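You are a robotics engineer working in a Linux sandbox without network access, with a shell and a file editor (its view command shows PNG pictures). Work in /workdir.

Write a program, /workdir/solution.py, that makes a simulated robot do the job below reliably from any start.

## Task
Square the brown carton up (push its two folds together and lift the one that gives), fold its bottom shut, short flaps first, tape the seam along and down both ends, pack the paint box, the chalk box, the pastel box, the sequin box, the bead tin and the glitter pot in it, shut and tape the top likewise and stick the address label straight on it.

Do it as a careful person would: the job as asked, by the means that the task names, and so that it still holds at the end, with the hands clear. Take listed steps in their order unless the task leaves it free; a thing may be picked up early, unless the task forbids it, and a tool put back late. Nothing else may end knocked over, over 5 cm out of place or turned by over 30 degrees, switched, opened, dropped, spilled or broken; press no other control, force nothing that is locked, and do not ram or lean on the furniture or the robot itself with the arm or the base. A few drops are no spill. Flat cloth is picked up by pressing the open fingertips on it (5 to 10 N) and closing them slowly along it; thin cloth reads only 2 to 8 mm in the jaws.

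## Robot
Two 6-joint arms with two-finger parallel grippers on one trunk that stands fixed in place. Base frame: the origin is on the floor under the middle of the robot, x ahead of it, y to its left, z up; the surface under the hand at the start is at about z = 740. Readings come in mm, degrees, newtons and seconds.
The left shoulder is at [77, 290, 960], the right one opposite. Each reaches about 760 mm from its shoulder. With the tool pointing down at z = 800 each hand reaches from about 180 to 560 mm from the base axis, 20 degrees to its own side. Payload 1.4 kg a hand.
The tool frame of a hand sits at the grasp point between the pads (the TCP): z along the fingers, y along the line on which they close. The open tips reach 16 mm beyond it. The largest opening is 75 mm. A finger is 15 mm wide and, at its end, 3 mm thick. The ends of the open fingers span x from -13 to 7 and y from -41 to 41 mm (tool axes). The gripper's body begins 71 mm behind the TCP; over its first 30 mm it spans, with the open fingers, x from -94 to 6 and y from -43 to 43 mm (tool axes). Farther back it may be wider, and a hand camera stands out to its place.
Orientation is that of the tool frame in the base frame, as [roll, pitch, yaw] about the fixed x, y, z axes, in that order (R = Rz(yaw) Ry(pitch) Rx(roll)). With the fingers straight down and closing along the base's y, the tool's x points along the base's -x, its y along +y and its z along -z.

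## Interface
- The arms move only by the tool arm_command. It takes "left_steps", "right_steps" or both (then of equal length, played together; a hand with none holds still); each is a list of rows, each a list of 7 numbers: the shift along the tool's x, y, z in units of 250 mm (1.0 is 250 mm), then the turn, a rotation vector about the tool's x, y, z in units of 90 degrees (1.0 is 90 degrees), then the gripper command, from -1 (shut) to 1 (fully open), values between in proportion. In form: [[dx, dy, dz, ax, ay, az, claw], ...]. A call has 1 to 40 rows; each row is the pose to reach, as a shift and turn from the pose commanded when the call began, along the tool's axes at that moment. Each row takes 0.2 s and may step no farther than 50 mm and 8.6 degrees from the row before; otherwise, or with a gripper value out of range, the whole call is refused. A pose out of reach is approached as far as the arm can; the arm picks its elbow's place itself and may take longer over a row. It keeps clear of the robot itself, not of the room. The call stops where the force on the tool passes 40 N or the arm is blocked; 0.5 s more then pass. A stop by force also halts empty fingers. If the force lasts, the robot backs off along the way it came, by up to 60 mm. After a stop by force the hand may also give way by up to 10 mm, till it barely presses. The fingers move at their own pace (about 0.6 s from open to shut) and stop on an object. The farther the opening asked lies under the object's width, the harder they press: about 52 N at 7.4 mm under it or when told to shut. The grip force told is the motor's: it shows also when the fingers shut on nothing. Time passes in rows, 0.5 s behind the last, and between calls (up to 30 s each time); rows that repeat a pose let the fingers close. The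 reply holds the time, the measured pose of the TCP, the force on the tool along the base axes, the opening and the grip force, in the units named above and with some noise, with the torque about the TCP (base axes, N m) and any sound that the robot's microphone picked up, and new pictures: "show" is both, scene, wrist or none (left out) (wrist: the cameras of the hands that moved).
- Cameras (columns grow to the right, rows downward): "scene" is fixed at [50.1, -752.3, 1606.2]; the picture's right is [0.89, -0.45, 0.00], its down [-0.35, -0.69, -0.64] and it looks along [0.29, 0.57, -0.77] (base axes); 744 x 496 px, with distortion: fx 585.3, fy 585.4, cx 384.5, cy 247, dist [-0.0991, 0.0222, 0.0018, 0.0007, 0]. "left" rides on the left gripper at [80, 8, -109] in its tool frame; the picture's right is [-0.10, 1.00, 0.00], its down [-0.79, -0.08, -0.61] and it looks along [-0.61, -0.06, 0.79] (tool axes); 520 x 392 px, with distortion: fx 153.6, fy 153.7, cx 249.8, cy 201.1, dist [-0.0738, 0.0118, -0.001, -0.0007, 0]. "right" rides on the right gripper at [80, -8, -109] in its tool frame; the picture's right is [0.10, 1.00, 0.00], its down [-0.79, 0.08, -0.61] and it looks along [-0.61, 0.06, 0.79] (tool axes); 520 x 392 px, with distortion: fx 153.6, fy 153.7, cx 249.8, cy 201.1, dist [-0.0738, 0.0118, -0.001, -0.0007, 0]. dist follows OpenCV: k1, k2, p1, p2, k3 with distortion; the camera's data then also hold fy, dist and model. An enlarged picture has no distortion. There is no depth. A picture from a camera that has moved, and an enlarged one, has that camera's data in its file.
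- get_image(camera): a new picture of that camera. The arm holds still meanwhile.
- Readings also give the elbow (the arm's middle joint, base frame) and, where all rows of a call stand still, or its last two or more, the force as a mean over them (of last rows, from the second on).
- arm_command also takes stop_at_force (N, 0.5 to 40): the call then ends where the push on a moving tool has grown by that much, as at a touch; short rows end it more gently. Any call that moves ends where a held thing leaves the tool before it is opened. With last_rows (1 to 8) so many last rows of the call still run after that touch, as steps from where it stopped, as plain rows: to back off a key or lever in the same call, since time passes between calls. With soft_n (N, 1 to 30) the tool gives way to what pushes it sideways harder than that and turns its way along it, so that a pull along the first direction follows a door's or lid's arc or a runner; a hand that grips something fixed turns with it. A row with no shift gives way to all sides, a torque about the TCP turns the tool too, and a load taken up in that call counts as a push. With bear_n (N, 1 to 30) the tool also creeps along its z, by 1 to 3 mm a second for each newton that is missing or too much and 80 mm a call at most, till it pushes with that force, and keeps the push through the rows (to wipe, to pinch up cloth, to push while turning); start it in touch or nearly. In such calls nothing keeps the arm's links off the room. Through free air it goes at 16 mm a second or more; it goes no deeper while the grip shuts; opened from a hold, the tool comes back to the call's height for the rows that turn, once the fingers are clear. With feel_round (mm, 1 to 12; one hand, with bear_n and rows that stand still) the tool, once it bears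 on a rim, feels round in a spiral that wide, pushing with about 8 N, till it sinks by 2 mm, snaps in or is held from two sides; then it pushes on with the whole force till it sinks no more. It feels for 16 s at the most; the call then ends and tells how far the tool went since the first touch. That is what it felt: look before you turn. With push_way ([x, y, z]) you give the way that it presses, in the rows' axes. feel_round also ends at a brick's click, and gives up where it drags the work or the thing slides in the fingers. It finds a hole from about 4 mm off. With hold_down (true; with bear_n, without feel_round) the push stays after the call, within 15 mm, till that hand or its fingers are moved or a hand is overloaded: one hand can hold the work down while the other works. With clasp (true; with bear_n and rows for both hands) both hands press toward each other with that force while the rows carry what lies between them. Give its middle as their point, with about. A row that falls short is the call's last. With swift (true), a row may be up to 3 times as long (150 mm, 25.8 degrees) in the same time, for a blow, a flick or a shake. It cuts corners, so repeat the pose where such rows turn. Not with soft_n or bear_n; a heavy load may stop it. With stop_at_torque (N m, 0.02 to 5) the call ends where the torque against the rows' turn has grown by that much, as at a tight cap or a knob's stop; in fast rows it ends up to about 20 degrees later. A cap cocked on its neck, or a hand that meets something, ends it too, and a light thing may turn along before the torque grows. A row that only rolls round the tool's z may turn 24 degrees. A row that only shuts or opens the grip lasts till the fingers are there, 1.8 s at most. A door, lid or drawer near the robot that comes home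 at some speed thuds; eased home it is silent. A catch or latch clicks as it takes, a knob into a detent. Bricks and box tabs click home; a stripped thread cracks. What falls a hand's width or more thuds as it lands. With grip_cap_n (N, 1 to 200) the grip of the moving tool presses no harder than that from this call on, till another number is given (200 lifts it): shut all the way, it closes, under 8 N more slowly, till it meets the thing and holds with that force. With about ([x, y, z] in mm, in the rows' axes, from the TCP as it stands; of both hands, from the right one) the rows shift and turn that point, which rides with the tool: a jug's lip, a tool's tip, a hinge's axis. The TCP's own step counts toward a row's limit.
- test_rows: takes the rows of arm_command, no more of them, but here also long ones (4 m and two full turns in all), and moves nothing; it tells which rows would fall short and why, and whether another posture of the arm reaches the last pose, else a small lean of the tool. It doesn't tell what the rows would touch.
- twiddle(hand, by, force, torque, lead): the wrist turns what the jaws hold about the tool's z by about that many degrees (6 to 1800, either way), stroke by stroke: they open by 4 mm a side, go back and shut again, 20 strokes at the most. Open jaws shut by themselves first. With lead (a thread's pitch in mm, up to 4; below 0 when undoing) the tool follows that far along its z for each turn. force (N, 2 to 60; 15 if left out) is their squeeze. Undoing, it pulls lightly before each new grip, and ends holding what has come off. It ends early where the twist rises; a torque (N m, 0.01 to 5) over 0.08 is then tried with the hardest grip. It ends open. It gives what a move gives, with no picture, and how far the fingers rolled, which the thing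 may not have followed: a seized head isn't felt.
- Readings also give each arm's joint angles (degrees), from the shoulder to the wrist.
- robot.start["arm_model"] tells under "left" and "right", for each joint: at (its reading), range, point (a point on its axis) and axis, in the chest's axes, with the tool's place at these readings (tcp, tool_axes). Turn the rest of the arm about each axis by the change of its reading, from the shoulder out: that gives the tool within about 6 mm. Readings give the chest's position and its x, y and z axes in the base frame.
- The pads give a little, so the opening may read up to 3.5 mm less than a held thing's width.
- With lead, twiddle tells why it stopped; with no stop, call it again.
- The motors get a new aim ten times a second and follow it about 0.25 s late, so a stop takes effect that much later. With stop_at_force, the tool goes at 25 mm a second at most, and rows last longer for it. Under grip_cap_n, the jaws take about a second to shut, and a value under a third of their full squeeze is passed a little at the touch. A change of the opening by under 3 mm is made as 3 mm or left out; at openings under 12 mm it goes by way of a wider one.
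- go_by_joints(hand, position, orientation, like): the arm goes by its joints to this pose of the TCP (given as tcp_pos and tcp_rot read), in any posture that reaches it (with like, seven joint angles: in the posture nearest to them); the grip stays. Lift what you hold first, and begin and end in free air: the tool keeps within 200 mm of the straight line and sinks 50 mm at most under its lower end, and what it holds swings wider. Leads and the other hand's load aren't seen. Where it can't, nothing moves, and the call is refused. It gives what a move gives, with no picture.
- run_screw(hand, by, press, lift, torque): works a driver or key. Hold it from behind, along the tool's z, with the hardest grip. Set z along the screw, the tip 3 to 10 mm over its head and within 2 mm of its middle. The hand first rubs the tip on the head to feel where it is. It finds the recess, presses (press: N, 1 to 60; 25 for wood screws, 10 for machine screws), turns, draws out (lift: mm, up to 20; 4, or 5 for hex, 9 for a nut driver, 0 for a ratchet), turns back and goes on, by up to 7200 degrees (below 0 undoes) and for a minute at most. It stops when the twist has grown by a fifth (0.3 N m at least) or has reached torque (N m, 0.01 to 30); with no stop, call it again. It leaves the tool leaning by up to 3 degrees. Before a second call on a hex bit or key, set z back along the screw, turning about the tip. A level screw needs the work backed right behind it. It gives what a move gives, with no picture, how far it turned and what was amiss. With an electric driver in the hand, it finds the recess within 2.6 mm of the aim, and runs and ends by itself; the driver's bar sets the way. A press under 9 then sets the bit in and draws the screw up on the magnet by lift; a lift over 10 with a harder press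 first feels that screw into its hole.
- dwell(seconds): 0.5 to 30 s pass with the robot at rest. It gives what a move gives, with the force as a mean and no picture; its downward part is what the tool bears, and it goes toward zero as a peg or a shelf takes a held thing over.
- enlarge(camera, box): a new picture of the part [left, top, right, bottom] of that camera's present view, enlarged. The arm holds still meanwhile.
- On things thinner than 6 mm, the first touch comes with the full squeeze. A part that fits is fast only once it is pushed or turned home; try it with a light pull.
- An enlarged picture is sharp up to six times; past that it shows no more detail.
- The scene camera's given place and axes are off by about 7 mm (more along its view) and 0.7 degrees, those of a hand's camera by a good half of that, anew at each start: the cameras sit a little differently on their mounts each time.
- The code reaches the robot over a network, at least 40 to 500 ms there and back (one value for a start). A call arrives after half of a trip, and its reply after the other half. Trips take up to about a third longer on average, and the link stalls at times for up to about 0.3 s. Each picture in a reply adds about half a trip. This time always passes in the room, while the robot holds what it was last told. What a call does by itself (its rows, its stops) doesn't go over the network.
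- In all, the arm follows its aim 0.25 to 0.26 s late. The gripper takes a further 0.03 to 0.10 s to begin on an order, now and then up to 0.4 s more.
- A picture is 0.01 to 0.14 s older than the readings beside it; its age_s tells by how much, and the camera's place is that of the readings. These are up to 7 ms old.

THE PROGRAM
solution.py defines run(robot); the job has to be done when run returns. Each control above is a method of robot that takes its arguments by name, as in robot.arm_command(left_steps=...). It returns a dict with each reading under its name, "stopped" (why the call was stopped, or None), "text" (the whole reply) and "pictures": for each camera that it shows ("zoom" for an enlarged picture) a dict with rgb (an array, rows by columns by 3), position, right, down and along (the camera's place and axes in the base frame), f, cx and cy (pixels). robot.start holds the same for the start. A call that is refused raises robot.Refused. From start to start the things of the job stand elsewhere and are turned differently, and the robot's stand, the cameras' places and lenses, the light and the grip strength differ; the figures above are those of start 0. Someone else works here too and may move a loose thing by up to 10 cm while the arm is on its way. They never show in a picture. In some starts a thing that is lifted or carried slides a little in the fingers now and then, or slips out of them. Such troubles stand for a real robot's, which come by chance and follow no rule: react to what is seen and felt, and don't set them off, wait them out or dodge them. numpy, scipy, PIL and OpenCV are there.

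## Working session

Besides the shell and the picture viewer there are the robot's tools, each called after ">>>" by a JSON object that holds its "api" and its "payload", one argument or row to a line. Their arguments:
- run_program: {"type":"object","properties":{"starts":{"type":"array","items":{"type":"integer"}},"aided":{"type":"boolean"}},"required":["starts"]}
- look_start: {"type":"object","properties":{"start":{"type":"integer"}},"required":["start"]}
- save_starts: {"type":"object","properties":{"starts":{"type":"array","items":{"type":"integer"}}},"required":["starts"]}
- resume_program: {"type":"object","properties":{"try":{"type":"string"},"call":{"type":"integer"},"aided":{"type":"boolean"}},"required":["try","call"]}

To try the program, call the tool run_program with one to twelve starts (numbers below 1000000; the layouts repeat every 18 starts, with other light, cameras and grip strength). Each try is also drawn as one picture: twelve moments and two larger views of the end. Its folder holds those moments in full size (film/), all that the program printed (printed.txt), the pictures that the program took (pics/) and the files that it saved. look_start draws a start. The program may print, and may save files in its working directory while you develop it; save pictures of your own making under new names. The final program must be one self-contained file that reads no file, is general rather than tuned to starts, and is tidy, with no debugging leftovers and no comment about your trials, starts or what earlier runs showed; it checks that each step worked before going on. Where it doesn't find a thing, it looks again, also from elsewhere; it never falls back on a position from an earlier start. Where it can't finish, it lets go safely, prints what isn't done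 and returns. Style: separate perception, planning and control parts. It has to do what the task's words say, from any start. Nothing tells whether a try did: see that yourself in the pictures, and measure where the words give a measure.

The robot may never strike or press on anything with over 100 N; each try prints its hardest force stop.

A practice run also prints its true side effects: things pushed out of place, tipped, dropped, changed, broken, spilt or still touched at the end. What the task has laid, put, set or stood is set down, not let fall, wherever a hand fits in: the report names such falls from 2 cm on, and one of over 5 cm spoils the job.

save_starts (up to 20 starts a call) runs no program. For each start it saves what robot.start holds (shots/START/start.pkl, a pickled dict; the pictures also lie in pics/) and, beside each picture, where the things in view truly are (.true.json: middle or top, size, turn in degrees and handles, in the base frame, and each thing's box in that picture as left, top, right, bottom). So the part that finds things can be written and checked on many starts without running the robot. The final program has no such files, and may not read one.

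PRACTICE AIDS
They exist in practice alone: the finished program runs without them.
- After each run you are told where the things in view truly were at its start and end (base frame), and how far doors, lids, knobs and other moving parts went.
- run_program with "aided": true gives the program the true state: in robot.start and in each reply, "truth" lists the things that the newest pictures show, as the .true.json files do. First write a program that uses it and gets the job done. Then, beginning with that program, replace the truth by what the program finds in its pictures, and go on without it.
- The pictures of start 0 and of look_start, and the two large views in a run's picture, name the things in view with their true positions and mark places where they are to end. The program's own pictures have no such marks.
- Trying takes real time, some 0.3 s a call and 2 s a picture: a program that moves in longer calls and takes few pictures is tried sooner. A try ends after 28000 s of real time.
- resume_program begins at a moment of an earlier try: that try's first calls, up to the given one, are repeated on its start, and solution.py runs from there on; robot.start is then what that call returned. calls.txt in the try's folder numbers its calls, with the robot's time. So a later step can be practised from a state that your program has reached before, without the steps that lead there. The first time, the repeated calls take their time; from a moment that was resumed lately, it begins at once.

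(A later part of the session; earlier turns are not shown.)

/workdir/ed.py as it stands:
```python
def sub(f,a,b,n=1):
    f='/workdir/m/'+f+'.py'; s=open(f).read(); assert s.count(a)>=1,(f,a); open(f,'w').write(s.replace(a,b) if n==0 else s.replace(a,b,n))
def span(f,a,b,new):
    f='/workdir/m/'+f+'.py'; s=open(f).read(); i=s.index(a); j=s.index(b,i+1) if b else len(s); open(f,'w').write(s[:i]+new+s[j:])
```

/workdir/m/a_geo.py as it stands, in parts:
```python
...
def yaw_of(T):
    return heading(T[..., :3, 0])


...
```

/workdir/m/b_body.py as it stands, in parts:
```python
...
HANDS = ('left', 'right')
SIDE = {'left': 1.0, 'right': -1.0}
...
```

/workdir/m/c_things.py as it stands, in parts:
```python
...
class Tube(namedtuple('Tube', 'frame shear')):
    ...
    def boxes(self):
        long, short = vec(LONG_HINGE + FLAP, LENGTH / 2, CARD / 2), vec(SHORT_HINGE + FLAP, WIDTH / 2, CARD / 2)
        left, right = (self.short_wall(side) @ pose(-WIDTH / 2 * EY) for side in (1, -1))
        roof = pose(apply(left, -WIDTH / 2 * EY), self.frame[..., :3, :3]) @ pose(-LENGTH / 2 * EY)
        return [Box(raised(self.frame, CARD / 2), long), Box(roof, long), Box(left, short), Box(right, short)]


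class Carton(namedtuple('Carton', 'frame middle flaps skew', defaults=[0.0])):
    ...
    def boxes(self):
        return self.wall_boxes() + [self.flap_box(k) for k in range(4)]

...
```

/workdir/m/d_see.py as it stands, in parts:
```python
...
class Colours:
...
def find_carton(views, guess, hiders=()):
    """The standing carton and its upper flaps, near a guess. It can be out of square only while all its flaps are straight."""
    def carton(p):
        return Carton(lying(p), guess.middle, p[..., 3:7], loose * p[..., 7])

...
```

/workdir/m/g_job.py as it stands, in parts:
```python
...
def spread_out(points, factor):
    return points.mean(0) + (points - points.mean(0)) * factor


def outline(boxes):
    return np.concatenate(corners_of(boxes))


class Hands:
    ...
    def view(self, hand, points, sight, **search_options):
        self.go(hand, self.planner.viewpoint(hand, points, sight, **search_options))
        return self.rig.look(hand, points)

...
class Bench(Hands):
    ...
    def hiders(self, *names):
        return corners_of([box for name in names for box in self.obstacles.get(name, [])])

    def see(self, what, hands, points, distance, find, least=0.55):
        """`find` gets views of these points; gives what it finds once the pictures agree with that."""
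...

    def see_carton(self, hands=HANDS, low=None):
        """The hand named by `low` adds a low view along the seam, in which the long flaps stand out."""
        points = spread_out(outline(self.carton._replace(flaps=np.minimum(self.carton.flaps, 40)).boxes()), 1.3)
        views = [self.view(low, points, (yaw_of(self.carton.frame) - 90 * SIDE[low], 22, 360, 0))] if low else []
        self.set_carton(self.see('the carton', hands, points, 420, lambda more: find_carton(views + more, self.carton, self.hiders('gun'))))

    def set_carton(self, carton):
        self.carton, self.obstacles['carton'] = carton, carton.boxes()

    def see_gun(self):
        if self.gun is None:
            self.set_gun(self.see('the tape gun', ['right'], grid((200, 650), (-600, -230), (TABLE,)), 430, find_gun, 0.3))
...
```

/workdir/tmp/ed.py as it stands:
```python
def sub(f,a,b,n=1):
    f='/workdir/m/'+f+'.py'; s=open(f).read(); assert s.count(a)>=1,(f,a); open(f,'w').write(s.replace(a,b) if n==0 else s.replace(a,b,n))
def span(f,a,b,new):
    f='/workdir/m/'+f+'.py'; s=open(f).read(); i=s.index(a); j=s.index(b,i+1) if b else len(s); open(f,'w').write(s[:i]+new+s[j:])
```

```bash
cd /workdir && grep -n "^def \|^class " m/d_see.py && sed -n '/^def locate/,/^def gun_solids/p' m/d_see.py | head -230
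```

```text
2:def camera_pose(picture):
6:def camera_matrix(picture):
10:class Lens:
28:class View:
79:def fill(canvas, pixels, value):
83:def blurred(image, sigma):
87:class Evidence:
117:def covering(evidences, shape):
125:def likeliest(tried, merits, apart, most):
137:def brighter_than_around(view, sigma):
144:def find_sheet(view):
174:class SheetPrint:
219:def summit(three):
224:def calibrate(sightings, plane):
255:def paper_white(sightings):
270:def tint_of(rgb):
276:class Colours:
305:def lying(p, height=0.0):
309:def flat_place(frame):
316:def locate(views, terms, starts, spread, hiders=(), sweeps=(), pull=0.0):
344:def closed(image, view, millimetres):
350:def hulls(mask, view, millimetres):
359:def sweep_over(xs, ys, yaws, *rest):
367:def corners_of(boxes):
371:def cardboard_in(view):
375:def find_tube(views, guess=None, hiders=()):
387:def find_carton(views, guess, hiders=()):
401:def find_good(views, good, guess=None, reach=0.0, hiders=()):
437:def find_gun(views, guess=None, hiders=()):
463:def find_grip(view, tool, guess):
482:def label_paper(view):
492:def find_label(views, guess=None, hiders=()):
510:def find_label_over_carton(views, guess, droop):
def locate(views, terms, starts, spread, hiders=(), sweeps=(), pull=0.0):
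    """The parameters that fit the views best, searched for near the likeliest of `starts`.

    Each term is a function that marks pixels of a view, and one that gives the shape which should cover them.
    `sweeps` names parameters with all the values to try for them; `pull` holds parameters near those of the first start.
    """
    starts, spread = np.atleast_2d(starts).astype(float), np.asarray(spread, float)
    images = [[marks(view) for view in views] for marks, _ in terms]
    rough, fine = ([[Evidence(view, image, hiders, scale) for view, image in zip(views, some)] for some in images] for scale in (0.25, 0.75))

    def merit_by(evidences):
        merits = [covering(some, shape) for some, (_, shape) in zip(evidences, terms)]
        return lambda tried: sum(merit(tried) for merit in merits) - (pull * np.abs(tried - starts[0])).sum(-1)

    merit = merit_by(rough)
    best, _ = max((search(merit, start, spread, 9, 96) for start in likeliest(starts, merit(starts), 30, 3)), key=lambda f: f[1])
    for share in (0.6, 0.3) if sweeps else ():
        for index, values in sweeps:
            tried = np.tile(best, (len(values) + 1, 1))
            tried[1:, index] = values
            best = tried[np.argmax(merit(tried))]
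        best, _ = search(merit, best, share * spread, 7, 96)
    best, _ = search(merit_by(fine), best, spread / 5, 8, 64)
    solids = terms[0][1](best[None])
    agreed, shown = (sum(e.sums(solids, getattr(e, layer))[0] for e in fine[0]) for layer in ('image', 'seen'))
    return Found(best, float(agreed / max(shown, 1)), float(shown / max(sum(e.area(solids) for e in fine[0]), 1)))


def closed(image, view, millimetres):
    """The image with its dark gaps filled, up to about this size at a hand's distance."""
    size = int(millimetres * view.matrix[0, 0] / 300) // 2 * 2 + 3
    return cv2.morphologyEx(image.astype(np.float32), cv2.MORPH_CLOSE, cv2.getStructuringElement(cv2.MORPH_ELLIPSE, (size, size)))


def hulls(mask, view, millimetres):
    """1 within the convex hull of each patch of the mask that is no larger than this on the table, else -1."""
    image = np.full(mask.shape, -1, np.float32)
    for contour in cv2.findContours(mask.astype(np.uint8), cv2.RETR_EXTERNAL, cv2.CHAIN_APPROX_SIMPLE)[0]:
        if np.ptp(view.on_plane(contour[:, 0], pose(TABLE * EZ)), axis=0).max() < millimetres:
            fill(image, 16 * contour, 1)
    return image


def sweep_over(xs, ys, yaws, *rest):
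    return np.array(list(itertools.product(xs, ys, yaws, *rest)), float)


# ---------------------------------------------------------------------------------------------- finding the things
AROUND = range(-100, 101, 25)  # how far from its last place a thing is looked for


def corners_of(boxes):
    return [box.corners() for box in boxes]


def cardboard_in(view):
    return Colours(view).cardboard()


def find_tube(views, guess=None, hiders=()):
    """The carton as it lies. Without a guess it is taken to be flat."""
    terms = [(cardboard_in, lambda p: corners_of(Tube(lying(p), p[..., 3]).boxes()))]
    if guess is None:
        starts, spread = sweep_over(range(200, 580, 35), range(-200, 230, 35), (-24, -8, 8, 24), (2,)), (20, 20, 6, 0.01)
    else:
        starts = np.r_[flat_place(guess.frame), 0] + sweep_over(AROUND, AROUND, (-15, 0, 15), (2, 30, 60, 90, 120))
        spread = (14, 14, 6, 10)
    found = locate(views, terms, starts, spread, hiders)
    return found._replace(value=Tube(lying(found.value), abs(found.value[3])))


def find_carton(views, guess, hiders=()):
    """The standing carton and its upper flaps, near a guess. It can be out of square only while all its flaps are straight."""
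    def carton(p):
        return Carton(lying(p), guess.middle, p[..., 3:7], loose * p[..., 7])

    loose = bool(guess.middle == ON_FLAPS and guess.flaps.max() < 40)
    starts = np.r_[flat_place(guess.frame), guess.flaps, 0] + sweep_over(AROUND, AROUND, (-20, 0, 20), *[(0,)] * 5)
    sweeps = [(7, range(-40, 41, 5))] * loose + [(3 + k, range(-30, 95, 6)) for k in range(4)]
    found = locate(views, [(cardboard_in, lambda p: corners_of(carton(p).boxes()))], starts, (12, 12, 6, 5, 5, 5, 5, 8), hiders, sweeps,
                   vec(0, 0, 0, 10, 10, 10, 10, 4))
    best = carton(found.value)
    return found._replace(value=best._replace(flaps=np.where(np.abs(best.flaps) < 14, 0, best.flaps)))


def find_good(views, good, guess=None, reach=0.0, hiders=()):
    """The frame of one of the goods: anywhere on the table's left, or within reach of a guess."""
    def its_look(view):
        colours = Colours(view)
        own = colours.like(good.tint, 0.35)
        printed = np.maximum(hulls(own > 0, view, 150), closed(np.maximum(own, colours.white()), view, 5))
        return np.maximum(own, np.minimum(printed, 0.6))

    def shape(p):
        return [good.solid(lying(p))]

    def shares(evidences):
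        """The mean evidence on each place, and in a ring around it."""
        discs = [[drum(lying(places), good.size[0] / 2 + more, 0, good.size[2])] for more in (0, 25)]
        marked, seen = (np.diff([sum(e.sums(disc, getattr(e, layer)) for e in evidences) for disc in discs], axis=0, prepend=0)
                        for layer in ('image', 'seen'))
        return marked / (seen + 300)

    def fit(place):
        starts = place + sweep_over((-12, 0, 12), (-12, 0, 12), (0,) if good.round else range(0, 180, 15))
        found = locate(views, [(its_look, shape)], starts, (7, 7, 10), hiders)
        solids = shape(found.value[None])
        coloured = sum(e.sums(solids)[0] for e in own) / max(sum(e.sums(solids, e.seen)[0] for e in own), 1)
        return Found(lying(found.value), min(found.agreement, 4 * coloured), found.shown)

    places = sweep_over(range(150, 800, 15), range(-150, 600, 15), (0,))
    if guess is not None:
        places = flat_place(guess) * (1, 1, 0) + sweep_over(*[np.arange(-reach, reach + 1, 12)] * 2, (0,))
    colours = [Colours(view) for view in views]
    own, table = ([Evidence(view, np.maximum(marks(c), 0), hiders, 0.25) for view, c in zip(views, colours)]
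                  for marks in (lambda c: c.like(good.tint, 0.55), Colours.table))
    merits = np.subtract(*shares(own)) * (shares(table)[1] + 0.05)
    fits = [fit(place) for place in likeliest(places, merits, 50, 2 if guess is None else 1)]
    return max(fits, key=lambda found: found.agreement * min(found.shown, 0.5))


def find_gun(views, guess=None, hiders=()):
    """The frame of the tape gun as it lies: roughly from its roll and its handle, then from its red parts alone."""
    def frame(p):
        return lying(p, GUN_LYING) @ inv(ROLL)

    def red(view):
        return closed(Colours(view).like(RED, 0.45, 2, 25), view, 1)

    def red_parts(p):
        return [drum(frame(p) @ HUB, HUB_RADIUS, 0, 0.1), Box.spanning(frame(p), *HANDLE).corners()]

    def coloured(view):
        return closed(np.maximum(Colours(view).like(TAPE_ROLL, 0.72, 2, 16), red(view)), view, 3)

    def coloured_parts(p):
        return [drum(frame(p) @ ROLL, ROLL_RADIUS, -TAPE_WIDTH / 2, TAPE_WIDTH / 2), red_parts(p)[1]]

    if guess is None:
        starts = sweep_over(range(250, 700, 25), range(-650, -150, 25), range(-45, 120, 15))
    else:
        starts = flat_place(guess @ ROLL) + sweep_over(range(-120, 121, 20), range(-120, 121, 20), range(-45, 46, 15))
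    rough = locate(views, [(coloured, coloured_parts), (red, red_parts)], starts, (12, 12, 8), hiders)
    found = locate(views, [(red, red_parts)], rough.value, (5, 5, 3), hiders)
    return found._replace(value=frame(found.value))


def find_grip(view, tool, guess):
    """Where the tool holds the gun's handle (see gun_grip), from the rim of the roll's red hub; None if that does not show."""
    red = cv2.morphologyEx((Colours(view).like(RED, 0.35, 2, 22) > 0).astype(np.uint8), cv2.MORPH_CLOSE, np.ones((3, 3)))

    def misses(p, rim):
        hub = tool @ inv(gun_grip(guess + (*p[:3], 0))) @ HUB @ pose(p[3] * EY)
        return np.r_[norm(apply(inv(hub), view.on_plane(rim, hub))[:, :2]) - HUB_RADIUS, p / (20, 20, 10, 4)]

    for contour in cv2.findContours(red, cv2.RETR_EXTERNAL, cv2.CHAIN_APPROX_NONE)[0]:
        hull, rim = cv2.convexHull(contour), contour[::4, 0].astype(float)
        rim = rim[[cv2.pointPolygonTest(hull, tuple(point), True) < 1.5 for point in rim]]
        rim = rim[np.all((rim > 2) & (rim < vec(*red.shape[::-1]) - 3), -1)]
        if len(rim) > 40:
            fit = least_squares(misses, np.zeros(4), loss='soft_l1', f_scale=0.3, args=(rim,))
            if np.percentile(np.abs(fit.fun), 70) < 0.6 and np.all(np.abs(fit.x) < (30, 20, 25, 8)):
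                return guess + (*fit.x[:3], 0)
    return None


def label_paper(view):
    """Marks what is pale, about the brightest near by and not far from something dark, whatever is printed on it."""
    colours, near = Colours(view), int(view.matrix[0, 0] / 12) + 3
    light = closed(colours.light, view, 16)
    brightest, darkest = cv2.dilate(light, np.ones((near, near))), cv2.erode(light, np.ones((4 * near, 4 * near)))
    margins = [(light / brightest - 0.78) / 0.06, (light / colours.table_light - 1.05) / 0.1, (light / (darkest + 1) - 2) / 0.3,
               closed((0.3 - norm(colours.tint)) / 0.05, view, 16)]
    return np.clip(np.minimum.reduce(margins), -1, 1)


def find_label(views, guess=None, hiders=()):
    """The frame of the label on its feeder."""
    def frame(p):
        return lying(p, FEEDER_HEIGHT)

    def both(p):
        return [label_corners(frame(p)), feeder_box(frame(p)).corners()]

    if guess is None:
        starts = sweep_over(range(500, 860, 20), range(-650, -180, 20), range(-40, 41, 20))
    else:
        starts = flat_place(guess) * (1, 1, 0) + sweep_over(range(-120, 121, 15), range(-120, 121, 15), range(-45, 46, 15))
    terms = [(label_paper, lambda p: both(p)[:1]),
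             (lambda view: 0.6 * np.maximum(Colours(view).dark(), np.minimum(label_paper(view), 0)), both)]
    found = locate(views, terms, starts, (10, 10, 8), hiders)
    return found._replace(value=frame(found.value))


def find_label_over_carton(views, guess, droop):
    """The frame of the label, flat or drooping by about this angle, with the carton behind it."""
    def paper(view):
        colours = Colours(view)
        pale = np.clip((0.2 - norm(colours.tint)) / 0.05, -1, 1)
        return closed(np.minimum(pale, np.clip((colours.light / np.percentile(colours.light, 90) - 0.6) / 0.1, -1, 1)), view, 14)

    def frame(p):
        return guess @ level_pose(p[..., 0], p[..., 1], 0, p[..., 2])

    found = locate(views, [(paper, lambda p: label_thirds(frame(p), p[..., 3:]))], (0, 0, 0, droop, droop), (8, 8, 5, 0.01 + droop / 3, 0.01 + droop / 3))
    return found._replace(value=frame(found.value))
```

```bash
cd /workdir && ./py - <<'E'
from ed import *
span('g_job',"    def see_carton(self, hands=HANDS, low=None):","    def set_carton(self, carton):",'''    def see_carton(self, hands=HANDS, low=None):
        """The hand named by `low` adds a low view along the seam. Only in that do the long flaps stand out, so a change of theirs calls for it."""
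        points = spread_out(outline(self.carton._replace(flaps=np.minimum(self.carton.flaps, 40)).boxes()), 1.3)
        views = [self.view(low, points, (yaw_of(self.carton.frame) - 90 * SIDE[low], 22, 360, 0))] if low else []
        found = self.see('the carton', hands, points, 420, lambda more: find_carton(views + more, self.carton, self.hiders('gun')))
        if low or np.abs(found.flaps - self.carton.flaps)[[1, 3]].max() < 20:
            return self.set_carton(found)
        self.set_carton(self.carton._replace(frame=found.frame))
        self.see_carton(hands, 'left')

''')
E
grep -n "def set_carton" -A3 m/g_job.py; U=7 ./mk
```

```text
183:    def set_carton(self, carton):
184-        self.carton, self.obstacles['carton'] = carton, carton.boxes()
185-
186-    def see_gun(self):
01:04:58
```

>>> {"api": "run_program", "payload": {
  "starts": [0,3,5,2],
  "aided": true
}}

```text
start 0: the program ran to its end; ended at 246 s after 120 calls; force stops 0; side effects: none; picture: runs/076_start0/film.png
truly, at the start (base frame, mm): brown carton middle [262.0, -102.0, 742.0], turned -89.0 degrees; paint box middle [388.0, 121.0, 754.0], turned -3.0 degrees; brown carton inside top [218.0, -103.0, 828.0], turned -89.0 degrees; chalk box middle [224.0, 132.0, 751.0], turned 129.0 degrees; pastel box middle [233.0, 252.0, 750.0], turned 140.0 degrees; sequin box middle [472.0, 220.0, 752.0], turned -160.0 degrees; bead tin middle [609.0, 114.0, 752.0], turned 107.0 degrees; glitter pot middle [499.0, 135.0, 756.0], turned 63.0 degrees; address label middle [602.0, -460.0, 815.0], turned -83.0 degrees; brown carton left top flap middle [351.0, -65.0, 749.0], turned to 0.0 degrees (shut 90.0, open 0.0); brown carton left wall middle [261.0, -67.0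, 749.0], turned to 2.0 degrees (shut 90.0, open 0.0); brown carton front top flap middle [356.0, -100.0, 742.0], turned to 0.0 degrees (shut 90.0, open 0.0); brown carton left bottom flap middle [171.0, -69.0, 749.0], turned to 0.0 degrees (shut 90.0, open 0.0); brown carton front bottom flap middle [168.0, -105.0, 742.0], turned to 0.0 degrees (shut 90.0, open 0.0); brown carton back top flap middle [360.0, -270.0, 752.0], turned to 0.0 degrees (shut 90.0, open 0.0); brown carton back wall middle [266.0, -272.0, 752.0], turned to 178.0 degrees (shut 90.0, open 0.0)
truly, at the end (base frame, mm): brown carton middle [262.0, -102.0, 742.0], turned -89.0 degrees; paint box middle [388.0, 121.0, 754.0], turned -3.0 degrees; brown carton inside top [218.0, -103.0, 828.0], turned -89.0 degrees; chalk box middle [224.0, 132.0, 751.0], turned 129.0 degrees; pastel box middle [233.0, 252.0, 750.0], turned 140.0 degrees; sequin box middle [472.0, 220.0, 752.0], turned -160.0 degrees; bead tin middle [609.0, 114.0, 752.0], turned 107.0 degrees; glitter pot middle [499.0, 135.0, 756.0], turned 63.0 degrees; address label middle [602.0, -460.0, 815.0], turned -83.0 degrees; brown carton left wall middle [261.0, -67.0, 749.0], turned to 2.0 degrees (shut 90.0, open 0.0); brown carton left top flap middle [351.0, -65.0, 749.0], turned to 0.0 degrees (shut 90.0, open 0.0); brown carton front top flap middle [356.0, -100.0, 742.0], turned to 0.0 degrees (shut 90.0, open 0.0); brown carton left bottom flap middle [171.0, -69.0, 749.0], turned to 0.0 degrees (shut 90.0, open 0.0); brown carton back wall middle [266.0, -272.0, 752.0], turned to 178.0 degrees (shut 90.0, open 0.0); brown carton front bottom flap middle [168.0, -105.0, 742.0], turned to 0.0 degrees (shut 90.0, open 0.0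); brown carton back top flap middle [360.0, -270.0, 752.0], turned to 0.0 degrees (shut 90.0, open 0.0)
truly, parts that move: brown carton left top flap turns from 90 (shut) to 0 (open) degrees: 0 at the start, 0 to 0 on the way, 0 at the end; brown carton left wall turns from 90 (shut) to 0 (open) degrees: 2 at the start, 2 to 2 on the way, 2 at the end; brown carton front top flap turns from 90 (shut) to 0 (open) degrees: 0 at the start, 0 to 0 on the way, 0 at the end; brown carton left bottom flap turns from 90 (shut) to 0 (open) degrees: 0 at the start, 0 to 0 on the way, 0 at the end; brown carton front bottom flap turns from 90 (shut) to 0 (open) degrees: 0 at the start, 0 to 0 on the way, 0 at the end; brown carton back top flap turns from 90 (shut) to 0 (open) degrees: 0 at the start, 0 to 0 on the way, 0 at the end; brown carton back wall turns from 90 (shut) to 0 (open) degrees: 178 at the start, 178 to 178 on the way, 178 at the end; brown carton right top flap turns from 90 (shut) to 0 (open) degrees: -0 at the start, -0 to -0 on the way, -0 at the end
Trying to find the things: the carton was not found
Trying to find the things: the carton was not found
Trying to find the things: the carton was not found
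Trying to find the things: the carton was not found

start 3: the program ran to its end; ended at 1334 s after 566 calls; force stops 1, the hardest at 40 N; side effects: none; picture: runs/076_start3/film.png
truly, at the start (base frame, mm): paint box middle [536.0, 273.0, 754.0], turned 88.0 degrees; brown carton inside top [348.0, 63.0, 828.0], turned -82.0 degrees; chalk box middle [374.0, 247.0, 751.0], turned -2.0 degrees; pastel box middle [426.0, 363.0, 750.0], turned -40.0 degrees; sequin box middle [384.0, 454.0, 752.0], turned -22.0 degrees; bead tin middle [543.0, 376.0, 752.0], turned -118.0 degrees; glitter pot middle [692.0, 393.0, 756.0], turned -40.0 degrees; address label middle [711.0, -349.0, 815.0], turned -59.0 degrees; brown carton back bottom flap middle [323.0, -112.0, 752.0], turned to 0.0 degrees (shut 90.0, open 0.0); brown carton front bottom flap middle [299.0, 56.0, 742.0], turned to 0.0 degrees (shut 90.0, open 0.0); brown carton left bottom flap middle [298.0, 91.0, 749.0], turned to 0.0 degrees (shut 90.0, open 0.0); brown carton right bottom flap middle [332.0, -147.0, 745.0], turned to -0.0 degrees (shut 90.0, open 0.0); brown carton back wall middle [416.0, -99.0, 752.0], turned to 178.0 degrees (shut 90.0, open 0.0); brown carton left wall middle [387.0, 104.0, 749.0], turned to 2.0 degrees (shut 90.0, open 0.0); brown carton back top flap middle [509.0, -86.0, 752.0], turned to 0.0 degrees (shut 90.0, open 0.0); brown carton front top flap middle [485.0, 82.0, 742.0], turned to 0.0 degrees (shut 90.0, open 0.0)
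truly, at the end (base frame, mm): brown carton middle [363.0, -103.0, 876.0], turned -40.0 degrees; paint box middle [536.0, 273.0, 754.0], turned 88.0 degrees; brown carton inside top [419.0, -37.0, 921.0], turned -40.0 degrees; chalk box middle [350.0, 343.0, 751.0], turned 7.0 degrees; pastel box middle [428.0, 369.0, 750.0], turned -45.0 degrees; sequin box middle [384.0, 454.0, 752.0], turned -22.0 degrees; bead tin middle [543.0, 376.0, 752.0], turned -118.0 degrees; glitter pot middle [692.0, 393.0, 756.0], turned -40.0 degrees; address label middle [711.0, -349.0, 815.0], turned -59.0 degrees; brown carton front bottom flap middle [364.0, -102.0, 970.0], turned to 1.5 degrees (shut 90.0, open 0.0); brown carton back bottom flap middle [476.0, 20.0, 970.0], turned to 8.4 degrees (shut 90.0, open 0.0); brown carton right bottom flap middle [483.0, -89.0, 921.0], turned to 93.0 degrees (shut 90.0, open 0.0); brown carton right wall middle [515.0, -118.0, 876.0], turned to 87.7 degrees (shut 90.0, open 0.0); brown carton left bottom flap middle [361.0, 11.0, 922.0], turned to 91.0 degrees (shut 90.0, open 0.0); brown carton back wall middle [481.0, 25.0, 876.0], turned to 92.3 degrees (shut 90.0, open 0.0); brown carton left wall middle [329.0, 40.0, 876.0], turned to 87.7 degrees (shut 90.0, open 0.0)
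truly, parts that move: brown carton back bottom flap turns from 90 (shut) to 0 (open) degrees: 0 at the start, -0.5 to 21.5 on the way, 8.4 at the end; brown carton front bottom flap turns from 90 (shut) to 0 (open) degrees: 0 at the start, -0.6 to 7.4 on the way, 1.5 at the end; brown carton left bottom flap turns from 90 (shut) to 0 (open) degrees: 0 at the start, 0 to 149.3 on the way, 91 at the end; brown carton right bottom flap turns from 90 (shut) to 0 (open) degrees: -0 at the start, -0.1 to 152.6 on the way, 93 at the end; brown carton back wall turns from 90 (shut) to 0 (open) degrees: 178 at the start, 45 to 178 on the way, 92.3 at the end; brown carton left wall turns from 90 (shut) to 0 (open) degrees: 2 at the start, 2 to 109.3 on the way, 87.7 at the end; brown carton back top flap turns from 90 (shut) to 0 (open) degrees: 0 at the start, -0.9 to 0.1 on the way, -0.9 at the end; brown carton front top flap turns from 90 (shut) to 0 (open) degrees: 0 at the start, 0 to 1 on the way, 0.9 at the end
Trying to square the carton up: the left arm has no room to hold the left fold
Trying to square the carton up: the left arm has no room to hold the left fold
Trying to square the carton up: a move was stopped: stopped in row 8 (right hand): the force on the tool passed its limit at 40 N (the readings are from after the stop); the commanded pose is now the measured one
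Trying to fold the long bottom flaps: neither arm has room to turn the carton
Trying to fold the long bottom flaps: neither arm has room to turn the carton
Trying to fold the long bottom flaps: a flap does not give way
Trying to fold the long bottom flaps: a flap does not give way

start 5: the program ran to its end; ended at 725 s after 303 calls; force stops 0; side effects: order carton front bottom is still touched; picture: runs/076_start5/film.png
truly, at the start (base frame, mm): brown carton middle [363.0, 83.0, 742.0], turned -77.0 degrees; paint box middle [436.0, 311.0, 754.0], turned -36.0 degrees; brown carton inside top [320.0, 72.0, 828.0], turned -77.0 degrees; chalk box middle [295.0, 313.0, 751.0], turned -25.0 degrees; pastel box middle [286.0, 460.0, 750.0], turned 119.0 degrees; sequin box middle [571.0, 346.0, 752.0], turned 66.0 degrees; bead tin middle [640.0, 448.0, 752.0], turned 24.0 degrees; glitter pot middle [396.0, 424.0, 756.0], turned 9.0 degrees; address label middle [650.0, -284.0, 815.0], turned -123.0 degrees; brown carton front bottom flap middle [272.0, 61.0, 742.0], turned to 0.0 degrees (shut 90.0, open 0.0); brown carton left bottom flap middle [268.0, 96.0, 749.0], turned to 0.0 degrees (shut 90.0, open 0.0); brown carton left wall middle [355.0, 117.0, 749.0], turned to 2.0 degrees (shut 90.0, open 0.0); brown carton back bottom flap middle [311.0, -104.0, 752.0], turned to 0.0 degrees (shut 90.0, open 0.0); brown carton back wall middle [402.0, -83.0, 752.0], turned to 178.0 degrees (shut 90.0, open 0.0); brown carton right bottom flap middle [323.0, -138.0, 745.0], turned to -0.0 degrees (shut 90.0, open 0.0); brown carton right wall middle [410.0, -117.0, 745.0], turned to 2.0 degrees (shut 90.0, open 0.0)
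truly, at the end (base frame, mm): brown carton middle [316.0, 3.0, 801.0], turned -51.0 degrees; paint box middle [436.0, 311.0, 754.0], turned -36.0 degrees; brown carton inside top [316.0, 3.0, 898.0], turned -51.0 degrees; chalk box middle [295.0, 313.0, 751.0], turned -25.0 degrees; pastel box middle [286.0, 460.0, 750.0], turned 119.0 degrees; sequin box middle [571.0, 346.0, 752.0], turned 66.0 degrees; bead tin middle [640.0, 448.0, 752.0], turned 24.0 degrees; glitter pot middle [396.0, 424.0, 756.0], turned 9.0 degrees; address label middle [650.0, -284.0, 815.0], turned -123.0 degrees; brown carton back bottom flap middle [315.0, -5.0, 993.0], turned to 7.7 degrees (shut 90.0, open 0.0); brown carton back wall middle [382.0, 48.0, 955.0], turned to 92.1 degrees (shut 90.0, open 0.0); brown carton right bottom flap middle [368.0, -60.0, 900.0], turned to 92.5 degrees (shut 90.0, open 0.0); brown carton back top flap middle [447.0, 100.0, 911.0], turned to 1.1 degrees (shut 90.0, open 0.0); brown carton left bottom flap middle [266.0, 60.0, 899.0], turned to 88.3 degrees (shut 90.0, open 0.0); brown carton left wall middle [273.0, 121.0, 878.0], turned to 87.9 degrees (shut 90.0, open 0.0); brown carton right wall middle [425.0, -69.0, 878.0], turned to 87.9 degrees (shut 90.0, open 0.0)
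truly, parts that move: brown carton front bottom flap turns from 90 (shut) to 0 (open) degrees: 0 at the start, -6.5 to 7.3 on the way, 1.4 at the end; brown carton left bottom flap turns from 90 (shut) to 0 (open) degrees: 0 at the start, 0 to 146.9 on the way, 88.3 at the end; brown carton left wall turns from 90 (shut) to 0 (open) degrees: 2 at the start, 2 to 105 on the way, 87.9 at the end; brown carton back bottom flap turns from 90 (shut) to 0 (open) degrees: 0 at the start, -6.9 to 21.8 on the way, 7.7 at the end; brown carton back wall turns from 90 (shut) to 0 (open) degrees: 178 at the start, 45 to 178 on the way, 92.1 at the end; brown carton right bottom flap turns from 90 (shut) to 0 (open) degrees: -0 at the start, -0 to 153.5 on the way, 92.5 at the end; brown carton right wall turns from 90 (shut) to 0 (open) degrees: 2 at the start, 2 to 135 on the way, 87.9 at the end; brown carton left top flap turns from 90 (shut) to 0 (open) degrees: 0 at the start, 0 to 3.9 on the way, 0.9 at the end
Trying to fold the long bottom flaps: a flap does not give way
Trying to fold the long bottom flaps: the carton was not found
Trying to fold the long bottom flaps: the carton was not found
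Trying to fold the long bottom flaps: the carton was not found

start 2: the program ran to its end; ended at 785 s after 306 calls; force stops 0; side effects: none; picture: runs/076_start2/film.png
truly, at the start (base frame, mm): brown carton middle [382.0, -3.0, 742.0], turned -107.0 degrees; paint box middle [491.0, 204.0, 754.0], turned 76.0 degrees; brown carton inside top [339.0, 10.0, 828.0], turned -107.0 degrees; chalk box middle [339.0, 202.0, 751.0], turned -43.0 degrees; pastel box middle [363.0, 325.0, 750.0], turned -98.0 degrees; sequin box middle [547.0, 358.0, 752.0], turned -8.0 degrees; bead tin middle [655.0, 336.0, 752.0], turned -130.0 degrees; glitter pot middle [263.0, 344.0, 756.0], turned 101.0 degrees; address label middle [668.0, -367.0, 815.0], turned -80.0 degrees; brown carton front bottom flap middle [292.0, 24.0, 742.0], turned to 0.0 degrees (shut 90.0, open 0.0); brown carton left bottom flap middle [306.0, 57.0, 749.0], turned to 0.0 degrees (shut 90.0, open 0.0); brown carton back bottom flap middle [243.0, -139.0, 752.0], turned to 0.0 degrees (shut 90.0, open 0.0); brown carton left wall middle [392.0, 31.0, 749.0], turned to 2.0 degrees (shut 90.0, open 0.0); brown carton back wall middle [333.0, -166.0, 752.0], turned to 178.0 degrees (shut 90.0, open 0.0); brown carton right bottom flap middle [237.0, -174.0, 745.0], turned to -0.0 degrees (shut 90.0, open 0.0); brown carton right wall middle [323.0, -200.0, 745.0], turned to 2.0 degrees (shut 90.0, open 0.0)
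truly, at the end (base frame, mm): brown carton middle [487.0, 18.0, 876.0], turned 141.0 degrees; paint box middle [491.0, 204.0, 754.0], turned 76.0 degrees; brown carton inside top [432.0, -49.0, 921.0], turned 141.0 degrees; chalk box middle [339.0, 206.0, 751.0], turned -41.0 degrees; pastel box middle [363.0, 325.0, 750.0], turned -98.0 degrees; sequin box middle [547.0, 358.0, 752.0], turned -8.0 degrees; bead tin middle [655.0, 336.0, 752.0], turned -130.0 degrees; glitter pot middle [263.0, 344.0, 756.0], turned 101.0 degrees; address label middle [668.0, -367.0, 815.0], turned -80.0 degrees; brown carton back bottom flap middle [374.0, -109.0, 970.0], turned to 5.2 degrees (shut 90.0, open 0.0); brown carton left bottom flap middle [491.0, -96.0, 923.0], turned to 90.4 degrees (shut 90.0, open 0.0); brown carton front bottom flap middle [486.0, 17.0, 970.0], turned to 1.4 degrees (shut 90.0, open 0.0); brown carton right bottom flap middle [367.0, 2.0, 923.0], turned to 90.6 degrees (shut 90.0, open 0.0); brown carton left wall middle [523.0, -124.0, 876.0], turned to 87.7 degrees (shut 90.0, open 0.0); brown carton back wall middle [371.0, -112.0, 876.0], turned to 92.3 degrees (shut 90.0, open 0.0); brown carton right wall middle [335.0, 30.0, 876.0], turned to 87.7 degrees (shut 90.0, open 0.0)
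truly, parts that move: brown carton front bottom flap turns from 90 (shut) to 0 (open) degrees: 0 at the start, -3.7 to 14.6 on the way, 1.4 at the end; brown carton left bottom flap turns from 90 (shut) to 0 (open) degrees: 0 at the start, 0 to 149.3 on the way, 90.4 at the end; brown carton back bottom flap turns from 90 (shut) to 0 (open) degrees: 0 at the start, -3.9 to 19.1 on the way, 5.2 at the end; brown carton left wall turns from 90 (shut) to 0 (open) degrees: 2 at the start, 2 to 105.5 on the way, 87.7 at the end; brown carton back wall turns from 90 (shut) to 0 (open) degrees: 178 at the start, 45 to 178 on the way, 92.3 at the end; brown carton right bottom flap turns from 90 (shut) to 0 (open) degrees: -0 at the start, -0 to 149.9 on the way, 90.6 at the end; brown carton right wall turns from 90 (shut) to 0 (open) degrees: 2 at the start, 2 to 135 on the way, 87.7 at the end; brown carton back top flap turns from 90 (shut) to 0 (open) degrees: 0 at the start, -3.2 to 1.4 on the way, -1.4 at the end
Trying to fold the long bottom flaps: a flap does not give way
Trying to fold the long bottom flaps: the carton was not found
Trying to fold the long bottom flaps: a flap does not give way
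Trying to fold the long bottom flaps: a flap does not give way
```

```bash
cd /workdir && RUN=076_start2 N=60 ./L "== 5" | grep -v "fit" | head -50; RUN=076_start0 N=30 ./L "== 1" | grep -v " mv" | head -12
```

```text
runs/076_start2
== 5 fold the long bottom flaps call 143 t 384 real 306
 mv 144 l [404 134 1006] err [-1 1 1] 0d F [-1 -1 -0] w [0 0 0] o 0.0
 mv 146 l [313 65 1108] err [1 0 -2] 0d F [1 -1 -0] w [0 0 0] o 0.0
 mv 148 r [317 -151 1085] err [1 -0 0] 0d F [1 2 0] w [0 0 0] o 0.0
 SEE 149 carton [419.8 -50.6 -6.1] [92 0 89 0] sk 0 | T90 mid [419 -50.5 876 ] yaw -6.1 bb:-2 fb:-1 lb:91 lt:0 lw:92 rb:92
 mv 150 l [317 67 1113] err [-1 0 -0] 0d F [-1 -1 0] w [0 0 0] o 0.0
 mv 152 r [315 -128 1099] err [0 -0 0] 0d F [-4 -1 -5] w [0 0 0] o 0.0
 SEE 153 carton [419.5 -47.6 -5.8] [92 0 90 0] sk 0 | T90 mid [419 -50.5 876 ] yaw -6.1 bb:-2 fb:-1 lb:91 lw:92 rb:92
 mv 154 r [293 -389 1060] err [3 1 0] 0d F [2 -1 1] w [0 0 0] o 0.0
 mv 155 l [337 -19 1052] err [1 2 1] 1d F [-1 1 -1] w [0 0 0] o 43.9
 mv 156 l [338 -20 989] err [1 1 -2] 1d F [1 -2 0] w [0 0 0] o 43.9
 mv 157 l [336 -20 988] err [-1 1 -2] 1d F [1 -0 0] w [0 0 0] o 2.5
 mv 158 l [353 -98 989] err [-1 2 -2] 0d F [-2 3 -0] w [0 0 0] o 2.5
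 mv 159 l [353 -98 989] err [-1 2 -2] 0d F [-1 1 0] w [0 0 0] o 2.5
 mv 160 l [354 -99 990] err [0 1 -0] 0d F [-0 1 -1] w [0 0 0] o 44.3
 mv 161 l [354 -99 1052] err [-0 1 2] 0d F [-0 1 -1] w [0 0 0] o 44.3
 mv 162 l [353 -99 1051] err [-0 1 1] 0d F [1 -1 1] w [0 0 0] o 0.0
 mv 163 l [322 60 1097] err [2 -1 1] 0d F [1 -1 1] w [0 0 0] o 0.0
 mv 165 r [300 -146 1083] err [-1 -2 -2] 0d F [-3 -1 -4] w [0 0 0] o 0.0
 SEE 166 carton [434 -52.4 46.7] [95 0 90 0] sk -0 | T90 mid [433.5 -54 876 ] yaw 46.5 bb:-1 fb:-0 lb:91 lt:0 lw:88 rb:91
 mv 167 r [429 -165 1048] err [-1 -0 -1] 1d F [-2 -1 -1] w [0 0 0] o 44.3
 mv 168 r [429 -165 987] err [-0 1 -2] 1d F [2 2 -0] w [0 0 0] o 44.3
 mv 169 r [429 -165 987] err [-1 0 -2] 1d F [1 0 0] w [0 0 0] o 2.5
 mv 170 l [518 36 1054] err [-1 -2 -2] 0d F [-6 0 -2] w [0 0 0] o 0.0
 mv 171 l [507 26 998] err [1 2 -2] 0d F [3 0 1] w [0 0 0] o 0.0
 mv 172 l [497 15 994] err [1 3 -2] 0d F [3 -0 0] w [0 0 0] o 0.0
 mv 172 r [428 -164 985] err [-2 1 -4] 1d F [2 0 8] w [0 0 -6] o 2.5
 mv 173 l [483 3 996] err [-2 1 2] 0d F [5 4 2] w [-2 -2 -1] o 0.0
 mv 173 r [428 -164 985] err [-2 1 -4] 1d F [-3 -3 4] w [2 2 -6] o 2.5
 mv 174 l [479 -5 990] err [3 4 1] 1d F [-0 4 1] w [-2 -3 -2] o 0.0
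 mv 174 r [426 -166 985] err [-4 -1 -3] 2d F [-2 -5 3] w [3 2 -5] o 2.5
 mv 175 l [476 -9 980] err [9 9 -1] 2d F [8 4 3] w [-2 -3 -3] o 0.0
 mv 175 r [424 -168 985] err [-6 -3 -4] 3d F [-4 -4 3] w [3 2 -5] o 2.5
 mv 176 l [474 -15 971] err [14 10 -0] 3d F [8 5 5] w [-2 -4 -4] o 0.0
 mv 176 r [422 -171 985] err [-8 -5 -4] 4d F [1 -1 7] w [3 2 -5] o 2.5
 mv 177 l [475 -17 957] err [20 14 -2] 4d F [4 6 4] w [-3 -4 -5] o 0.0
 mv 177 r [420 -173 984] err [-9 -7 -5] 5d F [-3 -5 3] w [3 2 -4] o 2.5
 mv 178 l [518 38 1057] err [-1 0 1] 0d F [-6 -1 -3] w [0 0 0] o 0.0
 TROUBLE 178 a flap does not give way 3 ['attempt:1988', 'fold_long_flaps:2235', 'fold:2205']
 mv 179 l [513 40 1098] err [-5 2 -29] 6d F [-5 -1 -1] w [0 0 0] o 0.0
 mv 180 r [437 -152 982] err [7 14 -7] 3d F [-1 -1 1] w [3 2 -4] o 16.6
 mv 181 r [462 -110 1031] err [0 -1 0] 0d F [-2 -2 -1] w [0 0 0] o 16.6
 mv 182 l [513 40 1098] err [-5 2 -29] 6d F [-2 0 -1] w [0 0 0] o 0.0
 mv 183 r [459 -112 1031] err [-2 -3 0] 1d F [-2 -2 -1] w [0 0 0] o 2.5
 mv 184 l [292 69 1013] err [-1 -0 2] 0d F [-0 0 0] w [0 0 0] o 0.0
 mv 186 l [301 71 1108] err [-0 1 -1] 0d F [-2 0 -1] w [0 0 0] o 0.0
 mv 188 r [317 -149 1092] err [-5 -3 -7] 3d F [1 0 0] w [0 0 0] o 2.5
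 mv 190 l [353 113 1118] err [-0 1 -0] 1d F [-1 0 -1] w [0 0 0] o 0.0
 mv 192 r [319 -175 1113] err [-3 -5 -8] 3d F [-1 0 -5] w [0 0 0] o 2.5
runs/076_start0
== 1 find the things call 40 t 78 real 85
 fit [255 -109 2 2] 0.96 0.04
 fit [255 -105 2 2] 0.94 0.18
 fit [248 -100 2 2] 0.92 0.26
 fit [255 -113 1 2] 0.96 0.17
 TROUBLE 56 the carton was not found 5 ['attempt:1988', 'survey:1956', 'g:2563', 'see_tube:1893', 'see:1889']
 fit [256 -105 1 2] 0.95 0.04
 fit [254 -105 2 2] 0.94 0.19
 fit [246 -99 2 2] 0.93 0.26
 fit [255 -112 1 2] 0.96 0.17
```

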